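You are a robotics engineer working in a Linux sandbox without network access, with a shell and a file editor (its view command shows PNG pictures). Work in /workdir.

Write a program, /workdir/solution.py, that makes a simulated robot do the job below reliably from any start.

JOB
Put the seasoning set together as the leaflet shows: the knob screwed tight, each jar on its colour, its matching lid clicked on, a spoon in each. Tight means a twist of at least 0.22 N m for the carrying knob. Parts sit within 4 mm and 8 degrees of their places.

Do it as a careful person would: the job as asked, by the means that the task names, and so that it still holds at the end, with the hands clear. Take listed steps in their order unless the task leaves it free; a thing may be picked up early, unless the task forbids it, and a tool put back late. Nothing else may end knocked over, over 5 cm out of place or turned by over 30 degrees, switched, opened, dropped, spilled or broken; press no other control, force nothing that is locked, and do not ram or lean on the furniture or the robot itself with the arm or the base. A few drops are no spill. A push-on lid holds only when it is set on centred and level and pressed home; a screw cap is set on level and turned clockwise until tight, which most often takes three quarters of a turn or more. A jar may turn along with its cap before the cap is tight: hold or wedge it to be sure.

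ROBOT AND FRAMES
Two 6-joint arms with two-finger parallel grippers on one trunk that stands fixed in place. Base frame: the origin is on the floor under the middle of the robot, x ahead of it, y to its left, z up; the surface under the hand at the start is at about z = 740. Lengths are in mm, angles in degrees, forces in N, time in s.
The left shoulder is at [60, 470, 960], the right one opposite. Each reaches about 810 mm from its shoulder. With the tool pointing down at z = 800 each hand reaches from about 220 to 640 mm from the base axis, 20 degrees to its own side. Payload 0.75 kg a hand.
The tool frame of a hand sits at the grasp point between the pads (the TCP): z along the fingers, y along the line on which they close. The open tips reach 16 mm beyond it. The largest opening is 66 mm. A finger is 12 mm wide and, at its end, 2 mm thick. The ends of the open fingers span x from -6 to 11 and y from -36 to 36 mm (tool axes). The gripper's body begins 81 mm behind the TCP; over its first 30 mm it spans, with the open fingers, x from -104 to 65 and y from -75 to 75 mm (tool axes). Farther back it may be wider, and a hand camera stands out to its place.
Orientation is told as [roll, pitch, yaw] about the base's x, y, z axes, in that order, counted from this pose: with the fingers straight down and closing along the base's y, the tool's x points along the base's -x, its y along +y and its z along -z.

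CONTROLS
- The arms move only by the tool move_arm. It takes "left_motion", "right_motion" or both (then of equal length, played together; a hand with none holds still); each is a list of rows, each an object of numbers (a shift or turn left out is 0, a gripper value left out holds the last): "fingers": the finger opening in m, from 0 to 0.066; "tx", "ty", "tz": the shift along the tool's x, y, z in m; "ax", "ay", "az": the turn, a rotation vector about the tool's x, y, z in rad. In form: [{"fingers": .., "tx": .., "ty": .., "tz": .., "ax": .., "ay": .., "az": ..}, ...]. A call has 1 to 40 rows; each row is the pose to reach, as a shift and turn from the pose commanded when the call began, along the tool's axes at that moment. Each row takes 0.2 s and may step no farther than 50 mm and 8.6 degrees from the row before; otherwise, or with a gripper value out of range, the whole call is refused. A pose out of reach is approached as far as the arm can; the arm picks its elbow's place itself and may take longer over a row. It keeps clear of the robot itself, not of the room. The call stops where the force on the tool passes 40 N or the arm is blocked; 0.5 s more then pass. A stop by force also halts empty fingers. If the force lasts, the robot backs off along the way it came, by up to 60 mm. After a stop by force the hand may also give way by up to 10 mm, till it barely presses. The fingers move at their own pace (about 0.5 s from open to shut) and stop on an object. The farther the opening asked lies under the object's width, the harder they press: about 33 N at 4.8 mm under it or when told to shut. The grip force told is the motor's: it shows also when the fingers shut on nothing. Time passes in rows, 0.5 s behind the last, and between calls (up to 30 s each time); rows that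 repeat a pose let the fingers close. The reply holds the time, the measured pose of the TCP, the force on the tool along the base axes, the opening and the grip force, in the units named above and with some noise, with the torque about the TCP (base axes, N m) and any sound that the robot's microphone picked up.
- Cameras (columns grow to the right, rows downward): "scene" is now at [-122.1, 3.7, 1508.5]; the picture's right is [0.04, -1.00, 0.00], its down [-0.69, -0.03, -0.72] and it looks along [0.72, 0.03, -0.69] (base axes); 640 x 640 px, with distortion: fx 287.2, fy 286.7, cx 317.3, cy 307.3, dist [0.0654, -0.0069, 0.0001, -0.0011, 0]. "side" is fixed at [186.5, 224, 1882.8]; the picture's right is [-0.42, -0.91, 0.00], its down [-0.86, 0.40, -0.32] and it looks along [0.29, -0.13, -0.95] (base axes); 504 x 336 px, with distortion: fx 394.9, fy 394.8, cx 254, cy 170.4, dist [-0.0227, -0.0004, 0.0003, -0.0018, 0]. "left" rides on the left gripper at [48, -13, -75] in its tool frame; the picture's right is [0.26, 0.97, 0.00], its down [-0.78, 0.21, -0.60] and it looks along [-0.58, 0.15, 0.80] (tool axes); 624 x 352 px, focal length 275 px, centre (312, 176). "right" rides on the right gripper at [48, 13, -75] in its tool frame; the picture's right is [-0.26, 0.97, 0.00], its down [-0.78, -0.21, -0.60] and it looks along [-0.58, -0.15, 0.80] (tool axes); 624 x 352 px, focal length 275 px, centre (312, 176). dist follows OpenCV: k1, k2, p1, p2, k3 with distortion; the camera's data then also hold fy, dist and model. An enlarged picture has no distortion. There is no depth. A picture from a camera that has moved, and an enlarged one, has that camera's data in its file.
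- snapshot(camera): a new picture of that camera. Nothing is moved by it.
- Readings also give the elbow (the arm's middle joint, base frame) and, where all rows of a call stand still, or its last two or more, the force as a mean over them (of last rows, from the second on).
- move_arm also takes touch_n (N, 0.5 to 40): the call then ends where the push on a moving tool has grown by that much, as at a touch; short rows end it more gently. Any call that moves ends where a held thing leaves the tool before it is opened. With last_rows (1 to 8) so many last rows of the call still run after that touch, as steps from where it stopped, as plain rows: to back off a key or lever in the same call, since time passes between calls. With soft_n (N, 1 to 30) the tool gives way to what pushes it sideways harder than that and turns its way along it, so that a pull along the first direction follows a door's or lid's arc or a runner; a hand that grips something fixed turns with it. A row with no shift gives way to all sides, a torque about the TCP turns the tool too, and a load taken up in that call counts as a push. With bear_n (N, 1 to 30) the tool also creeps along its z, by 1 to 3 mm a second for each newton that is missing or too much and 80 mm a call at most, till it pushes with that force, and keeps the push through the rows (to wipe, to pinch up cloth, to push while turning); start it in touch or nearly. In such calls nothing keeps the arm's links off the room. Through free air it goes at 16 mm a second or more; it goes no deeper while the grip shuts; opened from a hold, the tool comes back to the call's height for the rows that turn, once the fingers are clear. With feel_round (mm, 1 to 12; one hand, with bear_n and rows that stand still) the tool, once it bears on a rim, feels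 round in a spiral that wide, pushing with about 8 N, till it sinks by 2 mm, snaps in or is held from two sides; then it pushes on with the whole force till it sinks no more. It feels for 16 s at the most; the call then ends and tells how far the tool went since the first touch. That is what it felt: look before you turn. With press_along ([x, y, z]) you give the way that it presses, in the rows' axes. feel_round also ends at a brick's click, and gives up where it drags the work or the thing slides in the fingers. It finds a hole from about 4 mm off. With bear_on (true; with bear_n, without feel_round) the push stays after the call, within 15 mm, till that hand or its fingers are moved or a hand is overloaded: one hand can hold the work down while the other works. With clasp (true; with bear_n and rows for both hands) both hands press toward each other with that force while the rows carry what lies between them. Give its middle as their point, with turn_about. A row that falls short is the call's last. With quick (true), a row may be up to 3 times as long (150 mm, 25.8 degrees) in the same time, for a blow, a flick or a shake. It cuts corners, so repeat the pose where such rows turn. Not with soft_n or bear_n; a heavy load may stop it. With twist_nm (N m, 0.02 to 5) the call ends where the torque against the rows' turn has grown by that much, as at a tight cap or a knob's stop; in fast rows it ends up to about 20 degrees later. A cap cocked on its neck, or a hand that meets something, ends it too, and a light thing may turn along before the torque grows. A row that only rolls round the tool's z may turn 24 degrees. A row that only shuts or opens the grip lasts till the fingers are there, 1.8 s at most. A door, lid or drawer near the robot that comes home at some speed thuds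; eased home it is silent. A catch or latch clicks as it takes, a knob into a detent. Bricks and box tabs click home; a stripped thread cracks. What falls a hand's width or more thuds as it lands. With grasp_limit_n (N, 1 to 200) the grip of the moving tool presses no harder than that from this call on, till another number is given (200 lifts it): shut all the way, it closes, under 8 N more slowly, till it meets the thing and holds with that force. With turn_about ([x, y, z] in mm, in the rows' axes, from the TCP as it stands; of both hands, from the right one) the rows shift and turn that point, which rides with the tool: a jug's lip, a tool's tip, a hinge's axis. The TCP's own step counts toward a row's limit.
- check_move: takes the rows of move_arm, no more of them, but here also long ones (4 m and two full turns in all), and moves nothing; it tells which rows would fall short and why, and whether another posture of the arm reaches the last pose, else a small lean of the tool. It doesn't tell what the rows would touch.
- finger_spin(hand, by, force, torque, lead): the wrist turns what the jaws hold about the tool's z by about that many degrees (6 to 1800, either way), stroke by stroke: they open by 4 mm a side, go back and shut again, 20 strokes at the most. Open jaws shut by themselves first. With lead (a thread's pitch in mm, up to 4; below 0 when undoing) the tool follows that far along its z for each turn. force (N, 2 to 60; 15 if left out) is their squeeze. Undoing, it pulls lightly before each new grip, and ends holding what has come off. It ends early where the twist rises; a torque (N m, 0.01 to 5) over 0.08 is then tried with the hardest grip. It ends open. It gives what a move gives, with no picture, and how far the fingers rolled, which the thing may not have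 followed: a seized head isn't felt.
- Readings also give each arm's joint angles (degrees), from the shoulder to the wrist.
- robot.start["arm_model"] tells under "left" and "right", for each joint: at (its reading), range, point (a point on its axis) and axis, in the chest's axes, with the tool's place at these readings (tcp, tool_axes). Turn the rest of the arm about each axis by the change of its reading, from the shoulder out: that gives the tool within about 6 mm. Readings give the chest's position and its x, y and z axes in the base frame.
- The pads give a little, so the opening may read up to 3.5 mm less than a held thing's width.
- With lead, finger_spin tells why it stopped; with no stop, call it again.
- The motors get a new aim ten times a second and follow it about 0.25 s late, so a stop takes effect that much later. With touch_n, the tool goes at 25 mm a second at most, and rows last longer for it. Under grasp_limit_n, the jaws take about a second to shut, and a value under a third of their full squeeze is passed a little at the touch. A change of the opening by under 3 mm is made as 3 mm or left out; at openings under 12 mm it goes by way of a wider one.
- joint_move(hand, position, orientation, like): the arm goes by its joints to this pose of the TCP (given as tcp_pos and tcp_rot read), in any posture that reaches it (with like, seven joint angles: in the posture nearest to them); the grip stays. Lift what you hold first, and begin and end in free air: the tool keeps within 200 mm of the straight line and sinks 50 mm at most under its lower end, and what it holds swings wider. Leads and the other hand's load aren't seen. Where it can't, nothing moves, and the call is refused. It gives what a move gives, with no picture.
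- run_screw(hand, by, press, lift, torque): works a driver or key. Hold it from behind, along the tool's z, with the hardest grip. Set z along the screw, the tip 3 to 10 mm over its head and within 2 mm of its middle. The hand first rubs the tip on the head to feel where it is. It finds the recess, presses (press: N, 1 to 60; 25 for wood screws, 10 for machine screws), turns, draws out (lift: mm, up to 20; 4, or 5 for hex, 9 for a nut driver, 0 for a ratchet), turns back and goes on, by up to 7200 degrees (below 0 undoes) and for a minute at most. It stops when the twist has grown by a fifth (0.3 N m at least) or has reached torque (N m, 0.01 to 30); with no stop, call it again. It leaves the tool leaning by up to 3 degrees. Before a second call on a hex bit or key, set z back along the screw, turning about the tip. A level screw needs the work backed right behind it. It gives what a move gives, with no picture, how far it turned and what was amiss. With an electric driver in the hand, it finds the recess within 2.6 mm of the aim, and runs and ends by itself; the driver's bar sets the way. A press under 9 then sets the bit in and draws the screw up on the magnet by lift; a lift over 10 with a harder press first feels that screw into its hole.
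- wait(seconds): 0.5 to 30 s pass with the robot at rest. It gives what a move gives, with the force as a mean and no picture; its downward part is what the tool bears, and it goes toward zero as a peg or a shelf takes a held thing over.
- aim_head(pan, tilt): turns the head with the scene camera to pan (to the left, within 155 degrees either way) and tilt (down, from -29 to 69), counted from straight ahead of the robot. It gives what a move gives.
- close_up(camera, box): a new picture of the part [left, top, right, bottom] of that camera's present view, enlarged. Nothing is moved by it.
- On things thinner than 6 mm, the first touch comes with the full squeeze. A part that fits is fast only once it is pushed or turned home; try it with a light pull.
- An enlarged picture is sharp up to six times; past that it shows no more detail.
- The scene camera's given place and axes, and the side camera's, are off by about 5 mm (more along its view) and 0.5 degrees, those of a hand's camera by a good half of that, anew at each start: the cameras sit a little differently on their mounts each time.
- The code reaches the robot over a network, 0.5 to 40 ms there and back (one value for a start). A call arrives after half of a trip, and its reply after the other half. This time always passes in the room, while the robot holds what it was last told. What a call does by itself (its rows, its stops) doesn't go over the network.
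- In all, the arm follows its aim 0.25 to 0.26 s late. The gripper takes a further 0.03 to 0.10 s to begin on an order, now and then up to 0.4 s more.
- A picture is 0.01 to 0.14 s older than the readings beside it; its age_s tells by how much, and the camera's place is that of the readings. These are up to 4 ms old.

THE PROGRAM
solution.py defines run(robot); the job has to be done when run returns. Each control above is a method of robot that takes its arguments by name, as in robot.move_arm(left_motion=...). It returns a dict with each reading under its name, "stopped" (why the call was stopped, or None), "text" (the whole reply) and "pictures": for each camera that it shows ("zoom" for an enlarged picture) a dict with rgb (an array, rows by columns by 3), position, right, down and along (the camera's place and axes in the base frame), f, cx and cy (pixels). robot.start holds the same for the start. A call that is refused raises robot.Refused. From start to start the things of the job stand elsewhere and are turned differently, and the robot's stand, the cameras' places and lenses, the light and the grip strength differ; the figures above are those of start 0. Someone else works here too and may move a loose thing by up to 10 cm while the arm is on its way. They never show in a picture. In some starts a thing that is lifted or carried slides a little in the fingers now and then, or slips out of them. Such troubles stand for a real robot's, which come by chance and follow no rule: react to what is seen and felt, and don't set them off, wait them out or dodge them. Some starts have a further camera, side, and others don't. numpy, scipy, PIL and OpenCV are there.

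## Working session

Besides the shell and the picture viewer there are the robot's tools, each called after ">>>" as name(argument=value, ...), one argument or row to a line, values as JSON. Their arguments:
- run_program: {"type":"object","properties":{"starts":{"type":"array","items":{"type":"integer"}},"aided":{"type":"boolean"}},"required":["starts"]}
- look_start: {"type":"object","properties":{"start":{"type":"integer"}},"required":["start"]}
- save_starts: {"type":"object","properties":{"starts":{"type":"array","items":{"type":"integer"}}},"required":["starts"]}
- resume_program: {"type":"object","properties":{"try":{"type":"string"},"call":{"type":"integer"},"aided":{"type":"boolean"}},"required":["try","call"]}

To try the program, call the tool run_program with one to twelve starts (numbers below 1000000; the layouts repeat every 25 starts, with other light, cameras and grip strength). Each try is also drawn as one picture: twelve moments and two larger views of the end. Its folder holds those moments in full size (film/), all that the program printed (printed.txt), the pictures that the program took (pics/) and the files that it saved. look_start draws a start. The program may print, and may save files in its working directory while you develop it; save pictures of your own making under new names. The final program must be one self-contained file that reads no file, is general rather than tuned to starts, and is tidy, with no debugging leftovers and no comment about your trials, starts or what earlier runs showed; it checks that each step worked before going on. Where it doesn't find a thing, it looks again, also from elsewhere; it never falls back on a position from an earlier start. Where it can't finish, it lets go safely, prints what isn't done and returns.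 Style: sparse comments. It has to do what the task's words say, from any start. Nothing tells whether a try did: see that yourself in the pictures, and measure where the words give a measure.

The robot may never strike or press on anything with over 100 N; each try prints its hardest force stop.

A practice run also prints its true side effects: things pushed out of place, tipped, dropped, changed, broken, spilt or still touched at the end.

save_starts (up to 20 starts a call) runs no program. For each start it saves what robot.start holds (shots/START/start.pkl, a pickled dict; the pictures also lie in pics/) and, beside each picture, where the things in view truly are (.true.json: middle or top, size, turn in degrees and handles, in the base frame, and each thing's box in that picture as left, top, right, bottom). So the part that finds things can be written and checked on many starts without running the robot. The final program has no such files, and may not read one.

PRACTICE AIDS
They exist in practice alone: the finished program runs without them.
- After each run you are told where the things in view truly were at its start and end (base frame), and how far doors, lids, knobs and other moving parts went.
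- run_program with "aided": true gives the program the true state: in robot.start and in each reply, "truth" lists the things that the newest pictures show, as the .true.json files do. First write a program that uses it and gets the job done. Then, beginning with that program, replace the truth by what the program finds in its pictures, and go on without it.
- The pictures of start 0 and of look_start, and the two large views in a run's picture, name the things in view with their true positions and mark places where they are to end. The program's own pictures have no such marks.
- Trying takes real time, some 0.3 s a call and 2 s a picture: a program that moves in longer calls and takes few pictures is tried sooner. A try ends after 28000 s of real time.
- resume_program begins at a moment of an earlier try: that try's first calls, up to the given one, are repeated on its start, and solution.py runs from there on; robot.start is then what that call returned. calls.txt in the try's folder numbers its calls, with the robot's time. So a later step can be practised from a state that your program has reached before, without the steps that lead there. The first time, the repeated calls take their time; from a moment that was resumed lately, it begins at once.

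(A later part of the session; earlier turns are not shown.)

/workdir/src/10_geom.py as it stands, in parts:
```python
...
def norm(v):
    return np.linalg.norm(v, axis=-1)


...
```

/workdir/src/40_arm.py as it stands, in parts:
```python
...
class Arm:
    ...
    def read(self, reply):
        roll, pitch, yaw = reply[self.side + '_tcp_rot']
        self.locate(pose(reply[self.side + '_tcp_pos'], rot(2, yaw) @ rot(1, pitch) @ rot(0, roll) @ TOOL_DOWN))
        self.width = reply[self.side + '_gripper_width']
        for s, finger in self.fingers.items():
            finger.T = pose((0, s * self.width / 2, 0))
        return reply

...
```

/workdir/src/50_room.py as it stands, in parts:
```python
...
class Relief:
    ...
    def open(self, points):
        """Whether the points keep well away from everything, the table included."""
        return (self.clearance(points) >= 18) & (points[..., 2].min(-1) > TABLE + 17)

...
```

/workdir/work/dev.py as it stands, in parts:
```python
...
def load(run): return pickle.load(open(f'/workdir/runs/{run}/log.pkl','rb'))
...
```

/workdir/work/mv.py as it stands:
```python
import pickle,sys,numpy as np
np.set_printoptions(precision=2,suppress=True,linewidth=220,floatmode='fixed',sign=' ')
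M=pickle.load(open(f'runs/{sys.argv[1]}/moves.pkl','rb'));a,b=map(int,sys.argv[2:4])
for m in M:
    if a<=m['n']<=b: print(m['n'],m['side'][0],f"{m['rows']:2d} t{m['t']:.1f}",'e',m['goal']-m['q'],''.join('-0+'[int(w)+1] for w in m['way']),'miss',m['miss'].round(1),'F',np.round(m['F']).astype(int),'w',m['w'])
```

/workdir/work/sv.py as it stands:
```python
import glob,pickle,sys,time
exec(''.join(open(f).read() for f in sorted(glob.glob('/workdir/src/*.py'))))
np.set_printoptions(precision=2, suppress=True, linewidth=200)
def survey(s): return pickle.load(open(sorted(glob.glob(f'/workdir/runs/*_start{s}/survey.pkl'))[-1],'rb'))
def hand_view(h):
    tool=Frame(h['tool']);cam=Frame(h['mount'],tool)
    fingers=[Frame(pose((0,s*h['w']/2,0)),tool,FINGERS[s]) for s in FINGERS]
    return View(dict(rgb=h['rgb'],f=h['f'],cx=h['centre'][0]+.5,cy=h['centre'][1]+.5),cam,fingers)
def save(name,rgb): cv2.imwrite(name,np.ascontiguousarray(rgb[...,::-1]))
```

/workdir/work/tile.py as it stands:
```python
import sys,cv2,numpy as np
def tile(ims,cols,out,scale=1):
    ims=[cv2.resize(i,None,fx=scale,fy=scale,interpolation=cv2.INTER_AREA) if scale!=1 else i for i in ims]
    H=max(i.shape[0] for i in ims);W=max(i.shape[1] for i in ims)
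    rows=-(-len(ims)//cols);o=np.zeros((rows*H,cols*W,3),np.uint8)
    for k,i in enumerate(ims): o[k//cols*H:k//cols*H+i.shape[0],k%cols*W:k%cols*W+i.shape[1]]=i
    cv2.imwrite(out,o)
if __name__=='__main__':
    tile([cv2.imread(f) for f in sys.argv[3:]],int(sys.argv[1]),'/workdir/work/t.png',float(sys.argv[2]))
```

View /workdir/work/t.png

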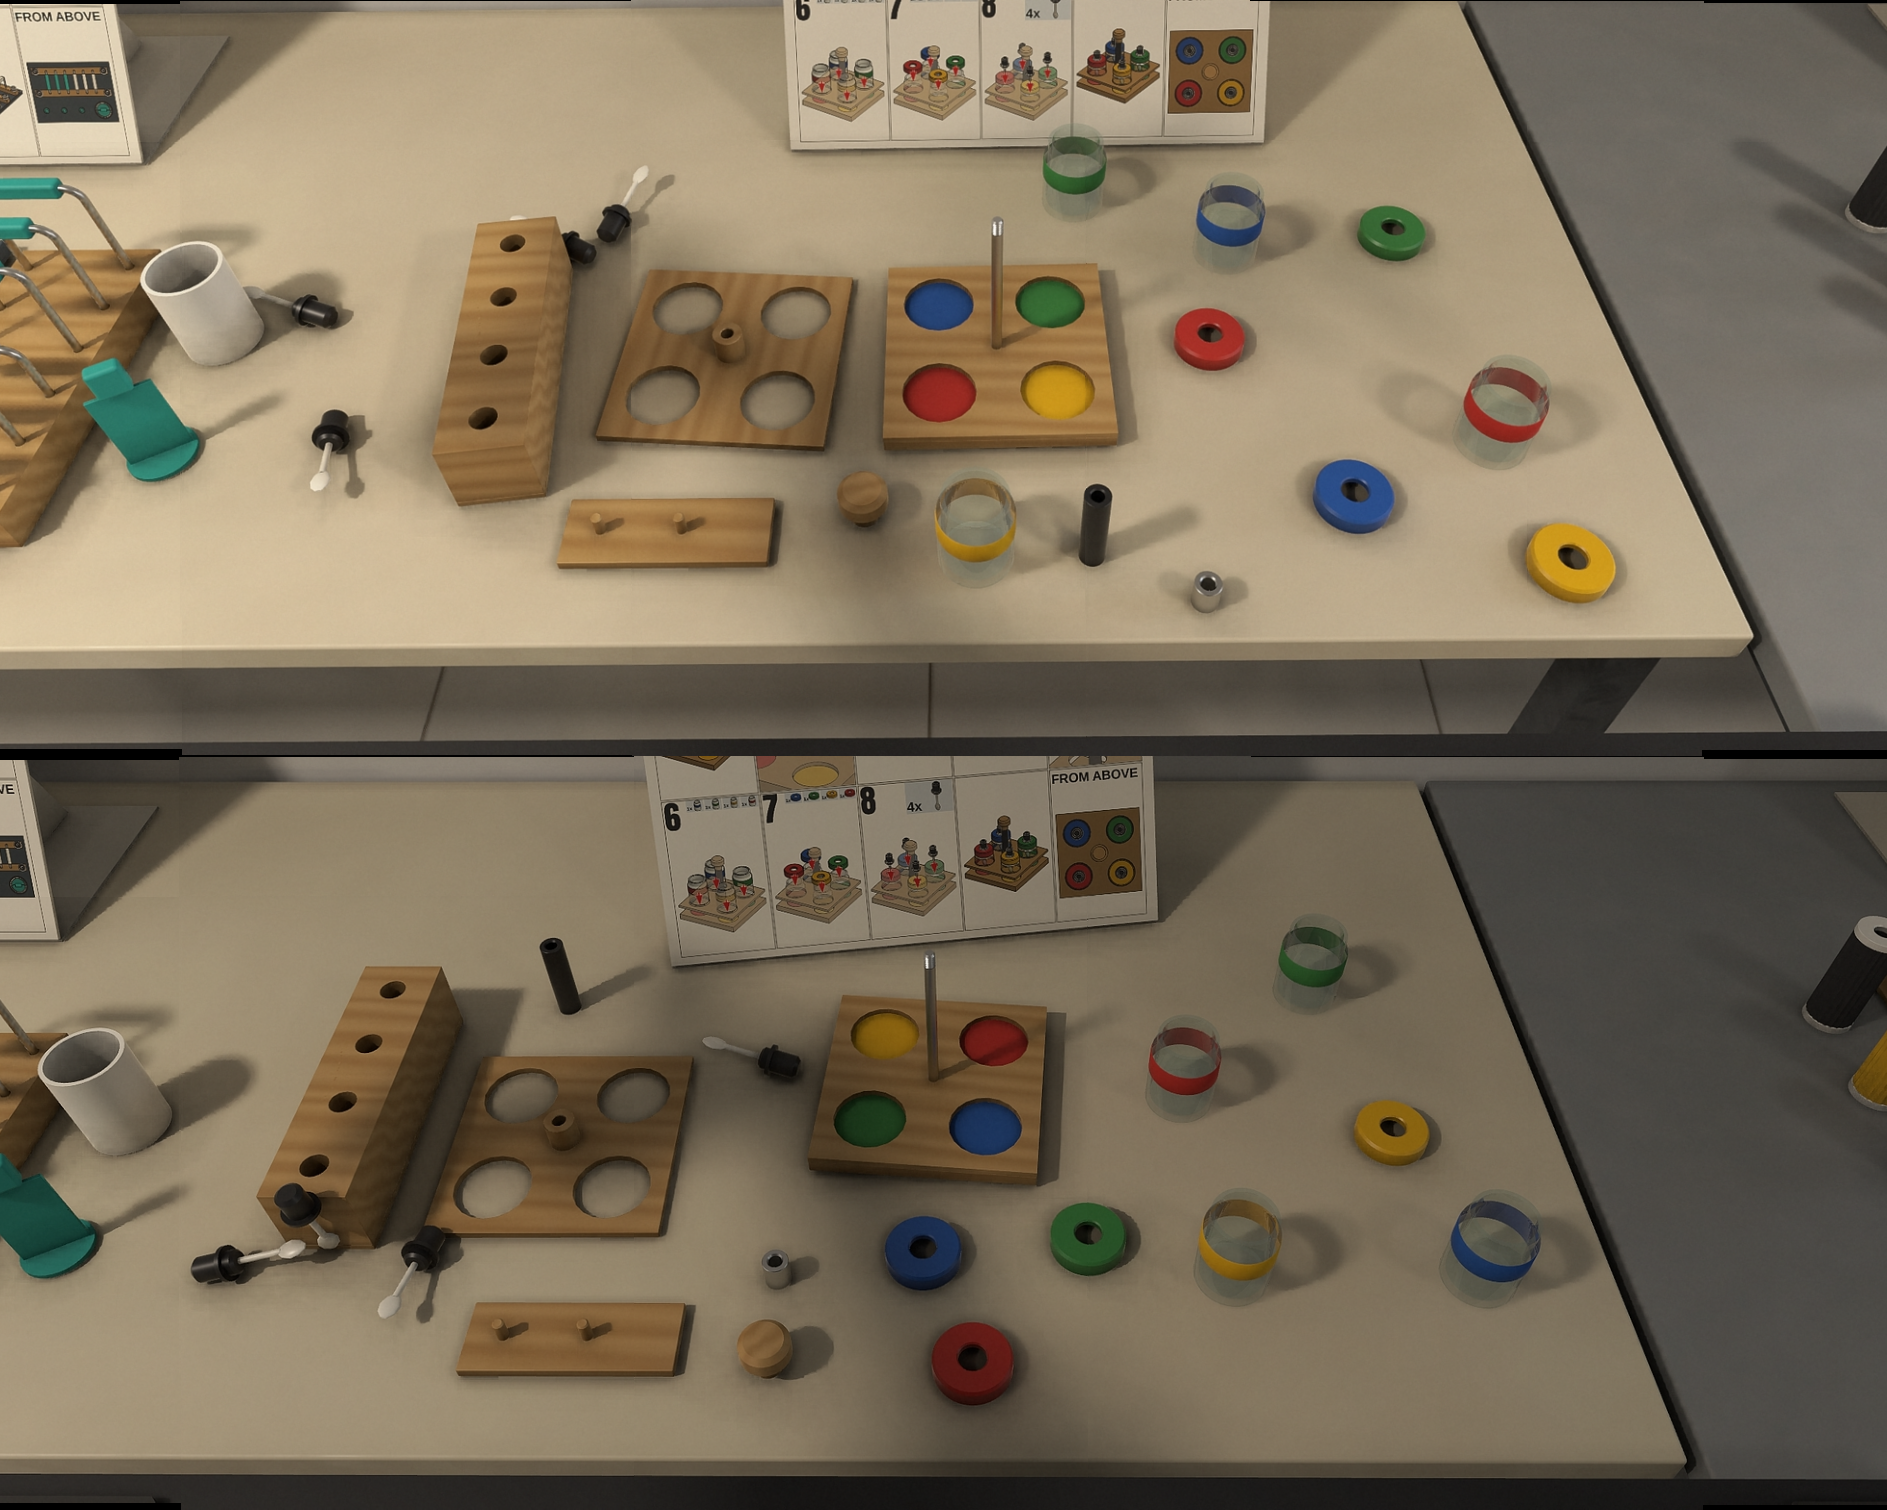

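>>> run_program(
  starts=[6,7,8,9,10,11,12,13,14],
  aided=true,
)

```text
start 6: the program ran to its end; ended at 71 s after 47 calls; force stops 1, the hardest at 46 N; side effects: none; picture: runs/019_start6/film.png
truly, at the start (base frame, mm): seasoning stand base middle [386.0, 18.0, 815.0], turned -99.0 degrees; short spacer middle [302.0, 465.0, 751.0], turned -164.0 degrees; jar guard middle [434.0, 224.0, 754.0], turned -92.0 degrees; long spacer middle [262.0, -26.0, 775.0], turned -119.0 degrees; red spoon jar middle [563.0, -55.0, 775.0], turned -53.0 degrees; stopper spoon middle [618.0, 374.0, 756.0], turned 32.0 degrees; yellow spoon jar middle [359.0, -125.0, 775.0], turned -168.0 degrees; stopper spoon middle [400.0, 481.0, 755.0], turned -115.0 degrees; green spoon jar middle [210.0, -210.0, 775.0], turned -173.0 degrees; stopper spoon middle [578.0, 267.0, 756.0], turned -161.0 degrees; blue spoon jar middle [422.0, -259.0, 775.0], turned -114.0 degrees; stopper spoon middle [489.0, 466.0, 756.0], turned 81.0 degrees; carrying knob middle [510.0, -130.0, 756.0], turned 150.0 degrees; red jar lid middle [307.0, -264.0, 747.0], turned -65.0 degrees; yellow jar lid middle [394.0, -354.0, 747.0], turned -2.0 degrees; green jar lid middle [295.0, -383.0, 747.0], turned -95.0 degrees
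truly, at the end (base frame, mm): seasoning stand base middle [386.0, 18.0, 815.0], turned -99.0 degrees; short spacer middle [302.0, 465.0, 751.0], turned -164.0 degrees; jar guard middle [434.0, 224.0, 754.0], turned -92.0 degrees; long spacer middle [262.0, -26.0, 775.0], turned -119.0 degrees; red spoon jar middle [563.0, -55.0, 775.0], turned -53.0 degrees; stopper spoon middle [618.0, 374.0, 756.0], turned 32.0 degrees; yellow spoon jar middle [399.0, -128.0, 775.0], turned -153.0 degrees; stopper spoon middle [400.0, 481.0, 755.0], turned -115.0 degrees; green spoon jar middle [210.0, -210.0, 775.0], turned -173.0 degrees; stopper spoon middle [578.0, 267.0, 756.0], turned -161.0 degrees; blue spoon jar middle [507.0, -328.0, 775.0], turned -90.0 degrees; stopper spoon middle [489.0, 466.0, 756.0], turned 81.0 degrees; carrying knob middle [510.0, -130.0, 756.0], turned 150.0 degrees; red jar lid middle [307.0, -264.0, 747.0], turned -65.0 degrees; yellow jar lid middle [393.0, -406.0, 747.0], turned -6.0 degrees; green jar lid middle [295.0, -383.0, 747.0], turned -95.0 degrees
[ 66.37 260.71] [560.05 412.72] 124 [5 2]
offsets [ 0.39 -0.23  0.63 -1.13  0.04  1.9  -0.11 -0.25  0.43  0.04  0.91  0.84  0.11 -4.27  0.29] misfit [1.8 1.3 1.7 1.1 0.7 1.3 0.3 1.1 0.7 0.5 0.6 0.8]
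[47] STOP stopped in row 5 (right hand): the force on the tool passed its limit at 46 N (the readings are from after the stop); the commanded pose is now the measured one
Traceback (most recent call last):
  File "solution.py", line 1097, in run
    try: experiment(robot)
         ~~~~~~~~~~^^^^^^^
  File "solution.py", line 1127, in experiment
    job.travel(a,poses[i],WIDE);a.view()
    ~~~~~~~~~~^^^^^^^^^^^^^^^^^
  File "solution.py", line 806, in travel
    arm.follow(rise + arm.swing(a, b) + fall, width)
    ~~~~~~~~~~^^^^^^^^^^^^^^^^^^^^^^^^^^^^^^^^^^^^^^
  File "solution.py", line 633, in follow
    raise Mishap(f'the {self.side} arm was stopped: {stopped}')
<run_path>.Mishap: the right arm was stopped: stopped in row 5 (right hand): the force on the tool passed its limit at 46 N (the readings are from after the stop); the commanded pose is now the measured one

start 7: the program ran to its end; ended at 86 s after 58 calls; force stops 0; side effects: none; picture: runs/019_start7/film.png
truly, at the start (base frame, mm): seasoning stand base middle [541.0, -167.0, 815.0], turned 179.0 degrees; short spacer middle [417.0, 76.0, 751.0], turned -129.0 degrees; jar guard middle [537.0, 108.0, 754.0], turned -90.0 degrees; long spacer middle [293.0, 235.0, 775.0], turned 143.0 degrees; red spoon jar middle [437.0, -425.0, 775.0], turned 81.0 degrees; stopper spoon middle [294.0, 154.0, 755.0], turned -158.0 degrees; yellow spoon jar middle [339.0, -345.0, 775.0], turned 81.0 degrees; stopper spoon middle [352.0, 260.0, 755.0], turned 150.0 degrees; green spoon jar middle [548.0, -344.0, 775.0], turned -166.0 degrees; stopper spoon middle [392.0, 369.0, 756.0], turned -20.0 degrees; blue spoon jar middle [679.0, -149.0, 775.0], turned 116.0 degrees; stopper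 spoon middle [680.0, 160.0, 755.0], turned 26.0 degrees; carrying knob middle [392.0, -96.0, 756.0], turned 154.0 degrees; red jar lid middle [399.0, -223.0, 747.0], turned -47.0 degrees; yellow jar lid middle [425.0, -318.0, 747.0], turned -41.0 degrees; green jar lid middle [657.0, -329.0, 747.0], turned -171.0 degrees
truly, at the end (base frame, mm): seasoning stand base middle [541.0, -167.0, 815.0], turned 179.0 degrees; short spacer middle [417.0, 76.0, 751.0], turned -129.0 degrees; jar guard middle [537.0, 108.0, 754.0], turned -90.0 degrees; long spacer middle [293.0, 235.0, 775.0], turned 143.0 degrees; red spoon jar middle [437.0, -425.0, 775.0], turned 81.0 degrees; stopper spoon middle [294.0, 154.0, 755.0], turned -158.0 degrees; yellow spoon jar middle [339.0, -345.0, 775.0], turned 81.0 degrees; stopper spoon middle [352.0, 260.0, 755.0], turned 150.0 degrees; green spoon jar middle [548.0, -344.0, 775.0], turned -166.0 degrees; stopper spoon middle [392.0, 369.0, 756.0], turned -20.0 degrees; blue spoon jar middle [679.0, -149.0, 775.0], turned 116.0 degrees; stopper spoon middle [680.0, 160.0, 755.0], turned 26.0 degrees; carrying knob middle [392.0, -96.0, 756.0], turned 154.0 degrees; red jar lid middle [399.0, -223.0, 747.0], turned -47.0 degrees; yellow jar lid middle [425.0, -318.0, 747.0], turned -41.0 degrees; green jar lid middle [657.0, -329.0, 747.0], turned -171.0 degrees
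[ 74.44 262.38] [552.46 409.7 ] 120 [5 2]
offsets [ 1.29 -0.32  0.5  -2.52 -0.99 -1.2   0.87  0.39 -0.53 -2.37 -1.58  0.51 -7.07 -0.72  0.65] misfit [0.9 1.2 0.3 0.7 0.9 1.6 0.8 0.9 0.7 0.6 1.  0.5]
86.2 16

start 8: the program ran to its end; ended at 83 s after 60 calls; force stops 0; side effects: none; picture: runs/019_start8/film.png
truly, at the start (base frame, mm): seasoning stand base middle [534.0, -43.0, 815.0], turned -93.0 degrees; short spacer middle [307.0, 229.0, 751.0], turned 87.0 degrees; jar guard middle [493.0, 160.0, 754.0], turned -84.0 degrees; long spacer middle [327.0, -95.0, 775.0], turned -121.0 degrees; red spoon jar middle [352.0, -322.0, 775.0], turned -100.0 degrees; stopper spoon middle [618.0, 94.0, 756.0], turned -117.0 degrees; yellow spoon jar middle [598.0, -397.0, 775.0], turned -88.0 degrees; stopper spoon middle [633.0, 416.0, 755.0], turned 143.0 degrees; green spoon jar middle [670.0, -188.0, 775.0], turned -72.0 degrees; stopper spoon middle [497.0, 395.0, 756.0], turned 92.0 degrees; blue spoon jar middle [451.0, -325.0, 775.0], turned -145.0 degrees; stopper spoon middle [584.0, 288.0, 755.0], turned 152.0 degrees; carrying knob middle [375.0, 12.0, 756.0], turned 130.0 degrees; red jar lid middle [617.0, -307.0, 747.0], turned 122.0 degrees; yellow jar lid middle [415.0, -442.0, 747.0], turned 117.0 degrees; green jar lid middle [572.0, -202.0, 747.0], turned 130.0 degrees
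truly, at the end (base frame, mm): seasoning stand base middle [534.0, -43.0, 815.0], turned -93.0 degrees; short spacer middle [307.0, 229.0, 751.0], turned 87.0 degrees; jar guard middle [493.0, 160.0, 754.0], turned -84.0 degrees; long spacer middle [327.0, -95.0, 775.0], turned -121.0 degrees; red spoon jar middle [352.0, -322.0, 775.0], turned -100.0 degrees; stopper spoon middle [618.0, 94.0, 756.0], turned -117.0 degrees; yellow spoon jar middle [598.0, -397.0, 775.0], turned -88.0 degrees; stopper spoon middle [633.0, 416.0, 755.0], turned 143.0 degrees; green spoon jar middle [670.0, -188.0, 775.0], turned -72.0 degrees; stopper spoon middle [497.0, 395.0, 756.0], turned 92.0 degrees; blue spoon jar middle [451.0, -325.0, 775.0], turned -145.0 degrees; stopper spoon middle [584.0, 288.0, 755.0], turned 152.0 degrees; carrying knob middle [375.0, 12.0, 756.0], turned 130.0 degrees; red jar lid middle [617.0, -307.0, 747.0], turned 122.0 degrees; yellow jar lid middle [415.0, -442.0, 747.0], turned 117.0 degrees; green jar lid middle [572.0, -202.0, 747.0], turned 130.0 degrees
[ 70.4  261.44] [555.32 410.8 ] 122 [5 2]
offsets [-0.31  0.14  0.26  0.86 -0.96 -1.39  0.34  0.13 -0.17 -0.07 -0.38  0.02 -2.85 -0.86 -0.17] misfit [0.3 0.7 0.8 0.8 0.6 1.1 0.4 0.4 0.2 0.4 0.3 0.5]
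83.3 16

start 9: the program ran to its end; ended at 80 s after 58 calls; force stops 0; side effects: none; picture: runs/019_start9/film.png
truly, at the start (base frame, mm): seasoning stand base middle [629.0, -101.0, 815.0], turned 100.0 degrees; short spacer middle [714.0, 218.0, 751.0], turned 146.0 degrees; jar guard middle [490.0, 129.0, 754.0], turned -179.0 degrees; long spacer middle [492.0, -26.0, 775.0], turned 62.0 degrees; red spoon jar middle [589.0, -426.0, 775.0], turned -19.0 degrees; stopper spoon middle [352.0, 357.0, 755.0], turned -155.0 degrees; yellow spoon jar middle [403.0, -72.0, 775.0], turned 20.0 degrees; green spoon jar middle [568.0, -312.0, 775.0], turned 104.0 degrees; stopper spoon middle [297.0, 151.0, 755.0], turned 21.0 degrees; blue spoon jar middle [418.0, -187.0, 775.0], turned -91.0 degrees; stopper spoon middle [730.0, 367.0, 755.0], turned 141.0 degrees; carrying knob middle [352.0, 269.0, 756.0], turned -29.0 degrees; red jar lid middle [398.0, -455.0, 747.0], turned -102.0 degrees; yellow jar lid middle [498.0, -474.0, 747.0], turned 53.0 degrees; green jar lid middle [335.0, -194.0, 747.0], turned -85.0 degrees; blue jar lid middle [432.0, -338.0, 747.0], turned 19.0 degrees
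truly, at the end (base frame, mm): seasoning stand base middle [629.0, -101.0, 815.0], turned 100.0 degrees; short spacer middle [714.0, 218.0, 751.0], turned 146.0 degrees; jar guard middle [490.0, 129.0, 754.0], turned -179.0 degrees; long spacer middle [492.0, -26.0, 775.0], turned 62.0 degrees; red spoon jar middle [589.0, -426.0, 775.0], turned -19.0 degrees; stopper spoon middle [352.0, 357.0, 755.0], turned -155.0 degrees; yellow spoon jar middle [403.0, -72.0, 775.0], turned 20.0 degrees; stopper spoon middle [532.0, 382.0, 755.0], turned -102.0 degrees; green spoon jar middle [568.0, -312.0, 775.0], turned 104.0 degrees; stopper spoon middle [297.0, 151.0, 755.0], turned 21.0 degrees; blue spoon jar middle [418.0, -187.0, 775.0], turned -91.0 degrees; stopper spoon middle [730.0, 367.0, 755.0], turned 141.0 degrees; carrying knob middle [352.0, 269.0, 756.0], turned -29.0 degrees; red jar lid middle [398.0, -455.0, 747.0], turned -102.0 degrees; yellow jar lid middle [498.0, -474.0, 747.0], turned 53.0 degrees; green jar lid middle [335.0, -194.0, 747.0], turned -85.0 degrees
[ 66.98 260.97] [558.01 412.47] 123 [5 2]
offsets [-0.35 -0.23  0.95  2.1  -0.31  2.5  -2.35 -0.22 -0.03  7.2   0.35  0.65  4.33 -1.53 -0.76] misfit [0.5 1.5 0.8 1.  0.7 0.9 1.  0.9 1.1 1.  0.7 0.2]
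80.4 16

start 10: the program ran to its end; ended at 81 s after 58 calls; force stops 0; side effects: none; picture: runs/019_start10/film.png
truly, at the start (base frame, mm): seasoning stand base middle [547.0, -180.0, 815.0], turned 175.0 degrees; short spacer middle [361.0, 280.0, 751.0], turned 54.0 degrees; jar guard middle [470.0, 128.0, 754.0], turned -90.0 degrees; long spacer middle [411.0, -139.0, 775.0], turned 100.0 degrees; red spoon jar middle [507.0, -350.0, 775.0], turned -21.0 degrees; stopper spoon middle [349.0, 214.0, 756.0], turned -48.0 degrees; yellow spoon jar middle [379.0, -212.0, 775.0], turned 148.0 degrees; stopper spoon middle [338.0, 115.0, 755.0], turned 145.0 degrees; green spoon jar middle [308.0, -317.0, 775.0], turned 34.0 degrees; stopper spoon middle [593.0, 334.0, 755.0], turned 108.0 degrees; blue spoon jar middle [601.0, -417.0, 775.0], turned 155.0 degrees; stopper spoon middle [635.0, 47.0, 756.0], turned 177.0 degrees; carrying knob middle [368.0, -51.0, 756.0], turned 2.0 degrees; red jar lid middle [290.0, -478.0, 747.0], turned -85.0 degrees; yellow jar lid middle [680.0, -337.0, 747.0], turned -174.0 degrees; green jar lid middle [493.0, -430.0, 747.0], turned 81.0 degrees
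truly, at the end (base frame, mm): seasoning stand base middle [547.0, -180.0, 815.0], turned 175.0 degrees; short spacer middle [361.0, 280.0, 751.0], turned 54.0 degrees; jar guard middle [470.0, 128.0, 754.0], turned -90.0 degrees; long spacer middle [411.0, -139.0, 775.0], turned 100.0 degrees; red spoon jar middle [507.0, -350.0, 775.0], turned -21.0 degrees; stopper spoon middle [349.0, 214.0, 756.0], turned -48.0 degrees; yellow spoon jar middle [379.0, -212.0, 775.0], turned 148.0 degrees; stopper spoon middle [338.0, 115.0, 755.0], turned 145.0 degrees; green spoon jar middle [308.0, -317.0, 775.0], turned 34.0 degrees; stopper spoon middle [593.0, 334.0, 755.0], turned 108.0 degrees; blue spoon jar middle [601.0, -417.0, 775.0], turned 155.0 degrees; stopper spoon middle [635.0, 47.0, 756.0], turned 177.0 degrees; carrying knob middle [368.0, -51.0, 756.0], turned 2.0 degrees; red jar lid middle [290.0, -478.0, 747.0], turned -85.0 degrees; yellow jar lid middle [680.0, -337.0, 747.0], turned -174.0 degrees; green jar lid middle [493.0, -430.0, 747.0], turned 81.0 degrees
[ 37.39 255.47] [587.14 424.84] 138 [5 2]
offsets [-0.05  0.33 -0.44  1.55  0.13 -6.4  -0.24  0.26 -0.4   2.08 -2.25  1.04 -7.02 -5.52  0.11] misfit [0.4 0.5 0.9 0.8 0.4 0.5 0.9 0.5 0.5 0.8 1.6 0.8]
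80.5 16

start 11: the program ran to its end; ended at 89 s after 60 calls; force stops 0; side effects: none; picture: runs/019_start11/film.png
truly, at the start (base frame, mm): seasoning stand base middle [508.0, 53.0, 815.0], turned 91.0 degrees; short spacer middle [280.0, -44.0, 751.0], turned 5.0 degrees; jar guard middle [536.0, 287.0, 754.0], turned -109.0 degrees; long spacer middle [263.0, 283.0, 775.0], turned 161.0 degrees; red spoon jar middle [628.0, -103.0, 775.0], turned 161.0 degrees; stopper spoon middle [339.0, 363.0, 756.0], turned -85.0 degrees; yellow spoon jar middle [586.0, -192.0, 775.0], turned -55.0 degrees; stopper spoon middle [574.0, 549.0, 755.0], turned -102.0 degrees; green spoon jar middle [398.0, -296.0, 775.0], turned -103.0 degrees; stopper spoon middle [281.0, 418.0, 755.0], turned -3.0 degrees; blue spoon jar middle [443.0, -176.0, 775.0], turned -88.0 degrees; stopper spoon middle [372.0, 264.0, 755.0], turned 166.0 degrees; carrying knob middle [357.0, 145.0, 756.0], turned 85.0 degrees; red jar lid middle [351.0, -8.0, 747.0], turned 78.0 degrees; yellow jar lid middle [321.0, -144.0, 747.0], turned -72.0 degrees; green jar lid middle [420.0, -379.0, 747.0], turned -74.0 degrees
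truly, at the end (base frame, mm): seasoning stand base middle [508.0, 53.0, 815.0], turned 91.0 degrees; short spacer middle [280.0, -44.0, 751.0], turned 5.0 degrees; jar guard middle [536.0, 287.0, 754.0], turned -109.0 degrees; long spacer middle [263.0, 283.0, 775.0], turned 161.0 degrees; red spoon jar middle [628.0, -103.0, 775.0], turned 161.0 degrees; stopper spoon middle [339.0, 363.0, 756.0], turned -85.0 degrees; yellow spoon jar middle [586.0, -192.0, 775.0], turned -55.0 degrees; stopper spoon middle [574.0, 549.0, 755.0], turned -102.0 degrees; green spoon jar middle [398.0, -296.0, 775.0], turned -103.0 degrees; stopper spoon middle [281.0, 418.0, 755.0], turned -3.0 degrees; blue spoon jar middle [443.0, -176.0, 775.0], turned -88.0 degrees; stopper spoon middle [372.0, 264.0, 755.0], turned 166.0 degrees; carrying knob middle [357.0, 145.0, 756.0], turned 85.0 degrees; red jar lid middle [351.0, -8.0, 747.0], turned 78.0 degrees; yellow jar lid middle [321.0, -144.0, 747.0], turned -72.0 degrees; green jar lid middle [420.0, -379.0, 747.0], turned -74.0 degrees
[ 20.85 252.79] [602.67 432.26] 146 [5 2]
offsets [ 1.54 -0.32  0.52 -2.55  2.46  1.7   0.49 -0.02 -0.04 -0.28  0.35 -0.22  2.73  4.86  0.47] misfit [0.5 0.6 0.7 0.9 0.7 0.8 0.8 0.7 1.2 0.7 0.6 0.6]
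88.9 16

start 12: the program ran to its end; ended at 87 s after 59 calls; force stops 0; side effects: none; picture: runs/019_start12/film.png
truly, at the start (base frame, mm): seasoning stand base middle [567.0, -78.0, 815.0], turned -100.0 degrees; short spacer middle [358.0, 165.0, 748.0], turned 89.0 degrees; jar guard middle [493.0, 126.0, 754.0], turned -89.0 degrees; long spacer middle [638.0, 137.0, 775.0], turned -12.0 degrees; red spoon jar middle [346.0, -216.0, 775.0], turned -58.0 degrees; stopper spoon middle [593.0, 307.0, 756.0], turned -169.0 degrees; yellow spoon jar middle [522.0, -224.0, 775.0], turned 111.0 degrees; stopper spoon middle [307.0, 233.0, 755.0], turned 35.0 degrees; green spoon jar middle [444.0, -328.0, 775.0], turned 65.0 degrees; stopper spoon middle [415.0, 322.0, 756.0], turned 90.0 degrees; blue spoon jar middle [628.0, -287.0, 775.0], turned -151.0 degrees; stopper spoon middle [325.0, 344.0, 755.0], turned 62.0 degrees; carrying knob middle [395.0, -114.0, 756.0], turned -171.0 degrees; red jar lid middle [472.0, -491.0, 747.0], turned 0.0 degrees; yellow jar lid middle [252.0, -97.0, 747.0], turned -61.0 degrees; green jar lid middle [532.0, -399.0, 747.0], turned -80.0 degrees
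truly, at the end (base frame, mm): seasoning stand base middle [567.0, -78.0, 815.0], turned -100.0 degrees; short spacer middle [358.0, 165.0, 748.0], turned 89.0 degrees; jar guard middle [493.0, 126.0, 754.0], turned -89.0 degrees; long spacer middle [638.0, 137.0, 775.0], turned -12.0 degrees; red spoon jar middle [346.0, -216.0, 775.0], turned -58.0 degrees; stopper spoon middle [593.0, 307.0, 756.0], turned -169.0 degrees; yellow spoon jar middle [522.0, -224.0, 775.0], turned 111.0 degrees; stopper spoon middle [307.0, 233.0, 755.0], turned 35.0 degrees; green spoon jar middle [444.0, -328.0, 775.0], turned 65.0 degrees; stopper spoon middle [415.0, 322.0, 756.0], turned 90.0 degrees; blue spoon jar middle [628.0, -287.0, 775.0], turned -151.0 degrees; stopper spoon middle [325.0, 344.0, 755.0], turned 62.0 degrees; carrying knob middle [395.0, -114.0, 756.0], turned -171.0 degrees; red jar lid middle [472.0, -491.0, 747.0], turned 0.0 degrees; yellow jar lid middle [252.0, -97.0, 747.0], turned -61.0 degrees; green jar lid middle [532.0, -399.0, 747.0], turned -80.0 degrees
[ 87.56 264.61] [539.68 403.94] 114 [5 2]
offsets [ 0.42  0.19 -0.14  0.32 -0.25  0.63  1.2   0.33 -0.39 -2.55 -2.5   5.41 -2.85  6.06  0.15] misfit [0.6 1.2 0.6 0.9 0.8 1.5 0.4 0.4 0.4 0.7 0.5 0.6]
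86.9 16

start 13: the program ran to its end; ended at 86 s after 59 calls; force stops 0; side effects: none; picture: runs/019_start13/film.png
truly, at the start (base frame, mm): seasoning stand base middle [529.0, -70.0, 815.0], turned 2.0 degrees; short spacer middle [299.0, 11.0, 751.0], turned -10.0 degrees; jar guard middle [450.0, 135.0, 754.0], turned -170.0 degrees; long spacer middle [541.0, 435.0, 775.0], turned 29.0 degrees; red spoon jar middle [608.0, -243.0, 775.0], turned -1.0 degrees; stopper spoon middle [610.0, 205.0, 756.0], turned -97.0 degrees; yellow spoon jar middle [384.0, -259.0, 775.0], turned 3.0 degrees; stopper spoon middle [617.0, 386.0, 755.0], turned 133.0 degrees; green spoon jar middle [298.0, -333.0, 775.0], turned -35.0 degrees; stopper spoon middle [597.0, 95.0, 756.0], turned 42.0 degrees; blue spoon jar middle [505.0, -228.0, 775.0], turned -120.0 degrees; stopper spoon middle [281.0, 402.0, 755.0], turned -30.0 degrees; carrying knob middle [249.0, 92.0, 756.0], turned 98.0 degrees; red jar lid middle [374.0, -76.0, 747.0], turned 3.0 degrees; yellow jar lid middle [425.0, -364.0, 747.0], turned 4.0 degrees; green jar lid middle [287.0, -95.0, 747.0], turned 79.0 degrees
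truly, at the end (base frame, mm): seasoning stand base middle [529.0, -70.0, 815.0], turned 2.0 degrees; short spacer middle [299.0, 11.0, 751.0], turned -10.0 degrees; jar guard middle [450.0, 135.0, 754.0], turned -170.0 degrees; long spacer middle [541.0, 435.0, 775.0], turned 29.0 degrees; red spoon jar middle [608.0, -243.0, 775.0], turned -1.0 degrees; stopper spoon middle [610.0, 205.0, 756.0], turned -97.0 degrees; yellow spoon jar middle [384.0, -259.0, 775.0], turned 3.0 degrees; stopper spoon middle [617.0, 386.0, 755.0], turned 133.0 degrees; green spoon jar middle [298.0, -333.0, 775.0], turned -35.0 degrees; stopper spoon middle [597.0, 95.0, 756.0], turned 42.0 degrees; blue spoon jar middle [505.0, -228.0, 775.0], turned -120.0 degrees; stopper spoon middle [281.0, 402.0, 755.0], turned -30.0 degrees; carrying knob middle [249.0, 92.0, 756.0], turned 98.0 degrees; red jar lid middle [374.0, -76.0, 747.0], turned 3.0 degrees; yellow jar lid middle [425.0, -364.0, 747.0], turned 4.0 degrees; green jar lid middle [287.0, -95.0, 747.0], turned 79.0 degrees
[ 70.16 261.52] [556.46 411.31] 122 [5 2]
offsets [ 1.02 -0.35  0.35 -2.98 -0.26  1.71 -0.64 -0.3   0.42  1.15 -0.04  0.48 -0.03 -1.34  0.51] misfit [0.5 1.2 0.8 0.9 0.4 1.2 0.8 0.8 0.5 1.2 0.7 0.5]
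86.4 16

start 14: the program ran to its end; ended at 90 s after 60 calls; force stops 0; side effects: none; picture: runs/019_start14/film.png
truly, at the start (base frame, mm): seasoning stand base middle [504.0, -57.0, 815.0], turned -88.0 degrees; short spacer middle [269.0, 307.0, 751.0], turned -89.0 degrees; jar guard middle [495.0, 179.0, 754.0], turned -91.0 degrees; long spacer middle [307.0, 262.0, 775.0], turned 35.0 degrees; red spoon jar middle [289.0, -98.0, 775.0], turned -165.0 degrees; stopper spoon middle [586.0, 330.0, 755.0], turned -172.0 degrees; yellow spoon jar middle [322.0, -396.0, 775.0], turned 52.0 degrees; stopper spoon middle [409.0, 396.0, 755.0], turned -133.0 degrees; green spoon jar middle [386.0, -231.0, 775.0], turned -160.0 degrees; stopper spoon middle [634.0, 231.0, 756.0], turned 73.0 degrees; blue spoon jar middle [536.0, -313.0, 775.0], turned -161.0 degrees; stopper spoon middle [617.0, 145.0, 755.0], turned -2.0 degrees; carrying knob middle [370.0, 221.0, 756.0], turned -94.0 degrees; red jar lid middle [285.0, -258.0, 747.0], turned 1.0 degrees; yellow jar lid middle [446.0, -443.0, 747.0], turned 63.0 degrees; green jar lid middle [646.0, -126.0, 747.0], turned 168.0 degrees
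truly, at the end (base frame, mm): seasoning stand base middle [504.0, -57.0, 815.0], turned -88.0 degrees; short spacer middle [269.0, 307.0, 751.0], turned -89.0 degrees; jar guard middle [495.0, 179.0, 754.0], turned -91.0 degrees; long spacer middle [307.0, 262.0, 775.0], turned 35.0 degrees; red spoon jar middle [289.0, -98.0, 775.0], turned -165.0 degrees; stopper spoon middle [586.0, 330.0, 755.0], turned -172.0 degrees; yellow spoon jar middle [322.0, -396.0, 775.0], turned 52.0 degrees; stopper spoon middle [409.0, 396.0, 755.0], turned -133.0 degrees; green spoon jar middle [386.0, -231.0, 775.0], turned -160.0 degrees; stopper spoon middle [634.0, 231.0, 756.0], turned 73.0 degrees; blue spoon jar middle [536.0, -313.0, 775.0], turned -161.0 degrees; stopper spoon middle [617.0, 145.0, 755.0], turned -2.0 degrees; carrying knob middle [370.0, 221.0, 756.0], turned -94.0 degrees; red jar lid middle [285.0, -258.0, 747.0], turned 1.0 degrees; yellow jar lid middle [446.0, -443.0, 747.0], turned 63.0 degrees; green jar lid middle [646.0, -126.0, 747.0], turned 168.0 degrees
[ 19.98 251.35] [605.38 431.77] 147 [5 2]
offsets [-1.11  0.51 -0.25  4.08  0.57 -0.16  0.32  0.09  0.05 -0.2  -0.22 -5.01 -2.59 -2.09  0.4 ] misfit [1.4 1.1 1.1 0.8 0.7 1.8 1.1 1.2 0.7 1.7 1.1 1.4]
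90.1 16
```

```bash
cd /workdir; tail -8 runs/019_start6/calls.txt; python3 work/mv.py 019_start6 34 47 | cut -c1-220; ls runs/019_start6/film; python3 work/tile.py 3 1.2 runs/019_start6/film/09* runs/019_start6/film/10* runs/019_start6/film/11*
```

```text
40 58.9 s snapshot
41 62.5 s move_arm
42 62.5 s snapshot
43 65.4 s move_arm
44 65.5 s snapshot
45 69.7 s move_arm
46 69.7 s snapshot
47 71.2 s move_arm
35 r 20 t51.8 e [ 0.15  0.32 -0.17  0.03  0.01  0.27] -+-++- miss [ 0.90 -1.30  2.20] F [-14  -9  -1] w 66.1
37 r 18 t56.2 e [-0.20  0.24  0.11  0.38  0.17 -0.71] +-++-+ miss [-0.10  1.10  1.90] F [ 7  4 -5] w 66.1
39 r 18 t58.9 e [ 22.33   4.81  -9.79 -82.30  13.36  84.75] ++--++ miss [-31.00 -68.60 -57.30] F [-3 -6  1] w 66.1
41 r 14 t62.5 e [ 11.77  19.24 -31.54 -43.03  17.91  28.58] ++-+++ miss [-42.50 -76.10 -31.30] F [ -3 -12   1] w 66.1
43 r 11 t65.4 e [  25.87   -7.58   -1.82 -138.81  -19.10  140.53] --+--+ miss [-20.10 -66.60 -69.20] F [ 7  6 -5] w 66.1
45 r 17 t69.7 e [ 13.55 -52.33  31.22  -4.97 -23.04  23.97] ---++- miss [  63.60  -44.50 -173.20] F [-9 -2  3] w 66.1
47 r  9 t71.2 e [ 0.00  0.00  0.00  0.00  0.00  0.00] -+-++- miss [ 0.00  0.00  0.00] F [16  3 -7] w 66.1
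00_0s.png
01_6s.png
02_10s.png
03_16s.png
04_21s.png
05_28s.png
06_41s.png
07_47s.png
08_56s.png
09_62s.png
10_70s.png
11_71s.png
```

View /workdir/runs/019_start6/film.png

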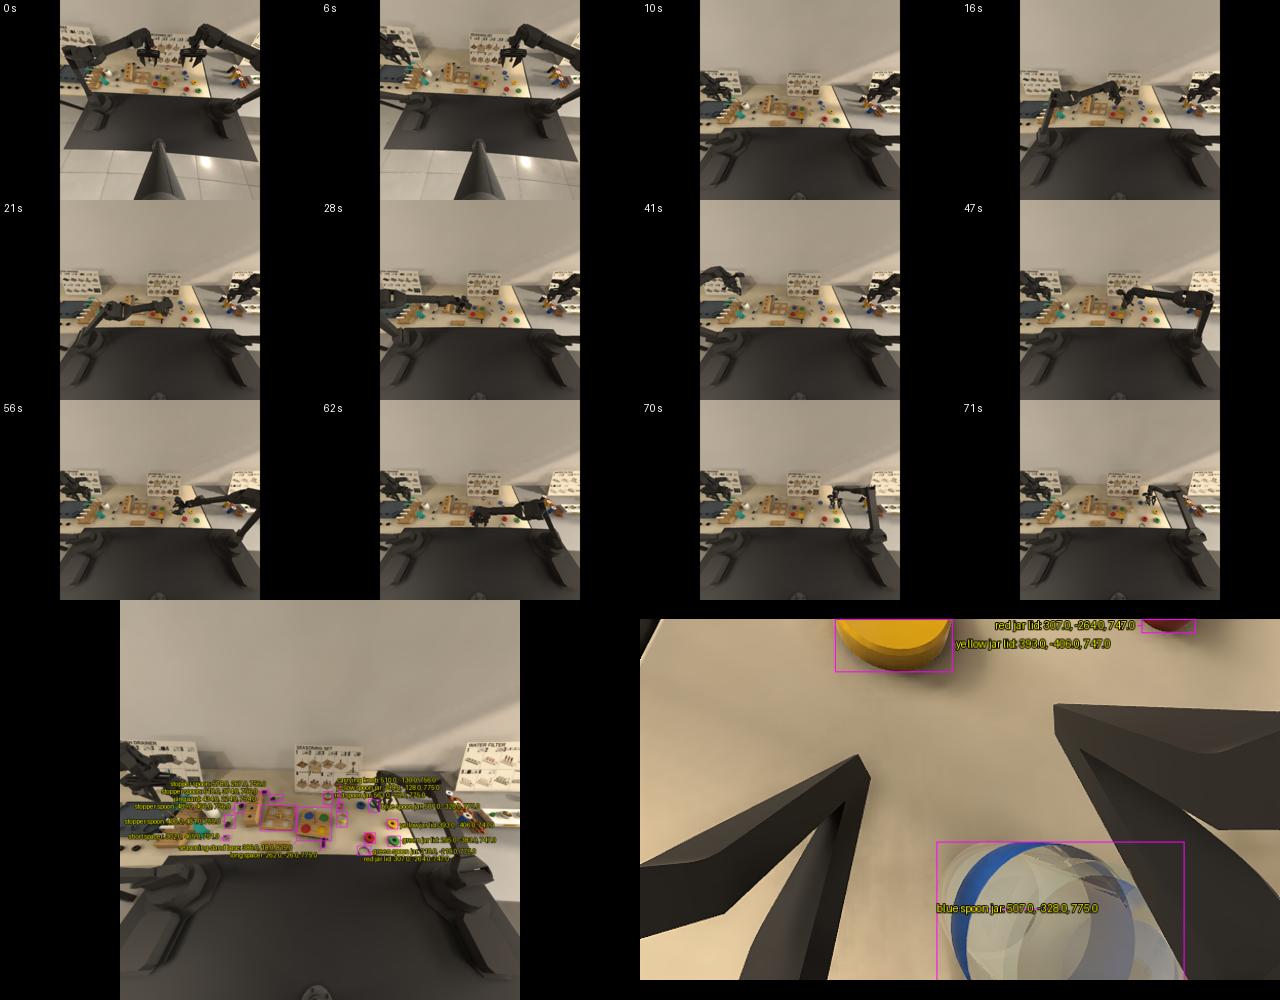

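```bash
cd /workdir; cat > /tmp/a.py <<'EOF'
exec(open('/workdir/work/sv.py').read())
M=pickle.load(open('runs/019_start6/moves.pkl','rb'))
for m in M:
    if m['n'] in range(33,42): print(m['n'],m['goal'],m['q'])
import os
for f in glob.glob('runs/01[89]*/moves.pkl'):
    M=pickle.load(open(f,'rb'));print(f[5:16],max(norm(m['miss']) for m in M).round(1),end='; ')
G=np.array([m['goal'] for f in glob.glob('runs/01[89]*/moves.pkl') if 'start6' not in f for m in pickle.load(open(f,'rb'))])
print(G.min(0),G.max(0))
st=pickle.load(open('shots/0/start.pkl','rb'))
print([j['range'] for j in st['arm_model']['right']['joints']] if isinstance(st['arm_model']['right'],dict) and 'joints' in st['arm_model']['right'] else st['arm_model']['right'])
EOF
python3 /tmp/a.py
```

```text
33 [56.8  20.58 87.58  0.99 56.87 -3.63] [56.92 20.65 87.49  1.01 56.88 -3.34]
35 [  35.18   46.97   49.53   30.21   81.78 -158.78] [  35.03   46.65   49.69   30.17   81.77 -159.05]
37 [  40.58   11.68  129.11   90.71   23.56 -116.63] [  40.77   11.44  128.99   90.33   23.39 -115.92]
39 [ 82.18  20.33 111.3  -62.01  47.57  41.03] [ 59.85  15.52 121.1   20.29  34.21 -43.72]
41 [ 86.57  56.47  46.35 -43.86  88.93 107.17] [74.8  37.23 77.89 -0.83 71.02 78.59]
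018_start3/ 94.1; 018_start2/ 21.7; 019_start9/ 5.5; 019_start8/ 31.8; 018_start4/ 29.5; 019_start6/ 189.8; 019_start14 34.3; 018_start0/ 5.3; 019_start7/ 4.1; 018_start5/ 33.2; 019_start10 4.8; 019_start13 32.6; 018_start1/ 31.7; 019_start11 32.2; 019_start12 25.3; [ -74.27  -19.35   35.86  -96.59   15.31 -166.41] [ 74.73  59.81 133.06  99.64  94.62 163.29]
{'at': [42.11, 13.67, 0.0, 86.62, 0.0, 80.62, 41.86], 'range': [[-175.0, 175.0], [-104.0, 70.0], [0.0, 0.0], [2.0, 178.0], [-175.0, 175.0], [-105.0, 126.0], [-175.0, 175.0]], 'point': [[60.0, -470.0, -48.1], [60.0, -470.0, 0.0], [60.0, -470.0, 0.0], [155.5, -383.6, 277.4], [301.5, -251.7, 241.7], [374.5, -185.7, 223.8], [373.2, -186.8, 119.1]], 'axis': [[0.0, 0.0, 1.0], [-0.6706, 0.7418, 0.0], [0.0, 0.0, 0.0], [-0.6706, 0.7418, 0.0], [0.7299, 0.6598, -0.1787], [-0.6706, 0.7418, 0.0], [-0.0118, -0.0107, -0.9999]], 'slides': [False, False, False, False, False, False, False], 'tcp': [372.2, -187.8, 24.1], 'tool_axes': [[-0.9999, -0.0036, 0.0111], [-0.0037, 0.9999, -0.0107], [-0.011, -0.0107, -0.9999]]}
```

```bash
cd /workdir; cat > /tmp/a.py <<'EOF'
exec(open('/workdir/work/sv.py').read())
for f in sorted(glob.glob('runs/01[89]*/moves.pkl')):
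    if 'start6' in f: continue
    M=pickle.load(open(f,'rb'));B=[(i,m) for i,m in enumerate(M) if norm(m['miss'])>7]
    for i,m in B[:2]: print(f[5:16],m['n'],m['side'][0],m['rows'],len(B),M[i-1]['goal'].round(),m['goal'].round(),(m['q']-m['goal']).round(),m['miss'].round())
EOF
python3 /tmp/a.py
```

```text
018_start1/ 31 l 24 1 [-25.  50.  57. -48.  60. 155.] [ 21. -19. 114.   0.  86.  21.] [-3.  4. -4. -3. -1.  7.] [ 29. -14.   2.]
018_start2/ 27 l 21 1 [-37.  16. 115. -68.  17.  14.] [-25.  44.  55. -29.  70. 143.] [ -1.  -3.   6.  -4.  -5. -13.] [-14. -17.   3.]
018_start3/ 25 l 27 1 [ -66.   49.   43.   30.   83. -154.] [-17.  57.  45. -44.  91. 107.] [-13.  -4. -11.  18.   7. -75.] [-40. -58.  62.]
018_start4/ 31 l 25 1 [-31.  43.  70. -50.  52. 156.] [ 21. -19. 114.   0.  86.  21.] [-3.  3. -2. -3. -2.  7.] [ 25. -15.  -2.]
018_start5/ 31 l 23 1 [-20.  53.  52. -47.  65. 156.] [ 21. -19. 114.   0.  86.  21.] [-2.  4. -4. -3. -1.  8.] [ 32. -10.   2.]
019_start11 25 l 22 2 [ -62.   50.   42.   29.   81. -150.] [-60.  18. 116.  72.  32. -34.] [ -0.   3.  -7.  -5.   5. -11.] [ 20. -16.  10.]
019_start11 32 l 21 2 [-32.  48.  40. -13.  84. 128.] [ 21. -19. 114.   0.  86.  21.] [-3.  4. -5. -1.  0.  7.] [ 30. -10.   5.]
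019_start12 38 r 21 1 [  19.   50.   43.   29.   77. -146.] [ 27.  19. 111.  67.  25. -20.] [ -1.   4.  -7.  -4.   6. -13.] [19. 15.  8.]
019_start13 31 l 24 1 [-27.  52.  54. -47.  60. 152.] [ 21. -19. 114.   0.  86.  21.] [-3.  4. -3. -3. -2.  7.] [ 30. -12.   0.]
019_start14 31 l 24 2 [-27.  45.  68. -50.  55. 158.] [ 21. -19. 114.   0.  86.  21.] [-3.  4. -3. -3. -2.  7.] [ 31. -15.  -1.]
019_start14 41 r 22 2 [ 61.  19. 115. -71.  32.  33.] [ 62.  49.  45. -30.  80. 150.] [ -0.  -3.   7.  -4.  -5. -12.] [  8. -10.   3.]
019_start8/ 31 l 24 2 [-25.  50.  58. -48.  61. 155.] [ 21. -19. 114.   0.  86.  21.] [-3.  4. -3. -3. -1.  7.] [ 29. -13.   1.]
019_start8/ 39 r 22 2 [  24.   44.   56.   29.   70. -144.] [ 35.  18. 112.  68.  19. -15.] [-1.  2. -3. -2.  3. -9.] [8. 8. 4.]
```

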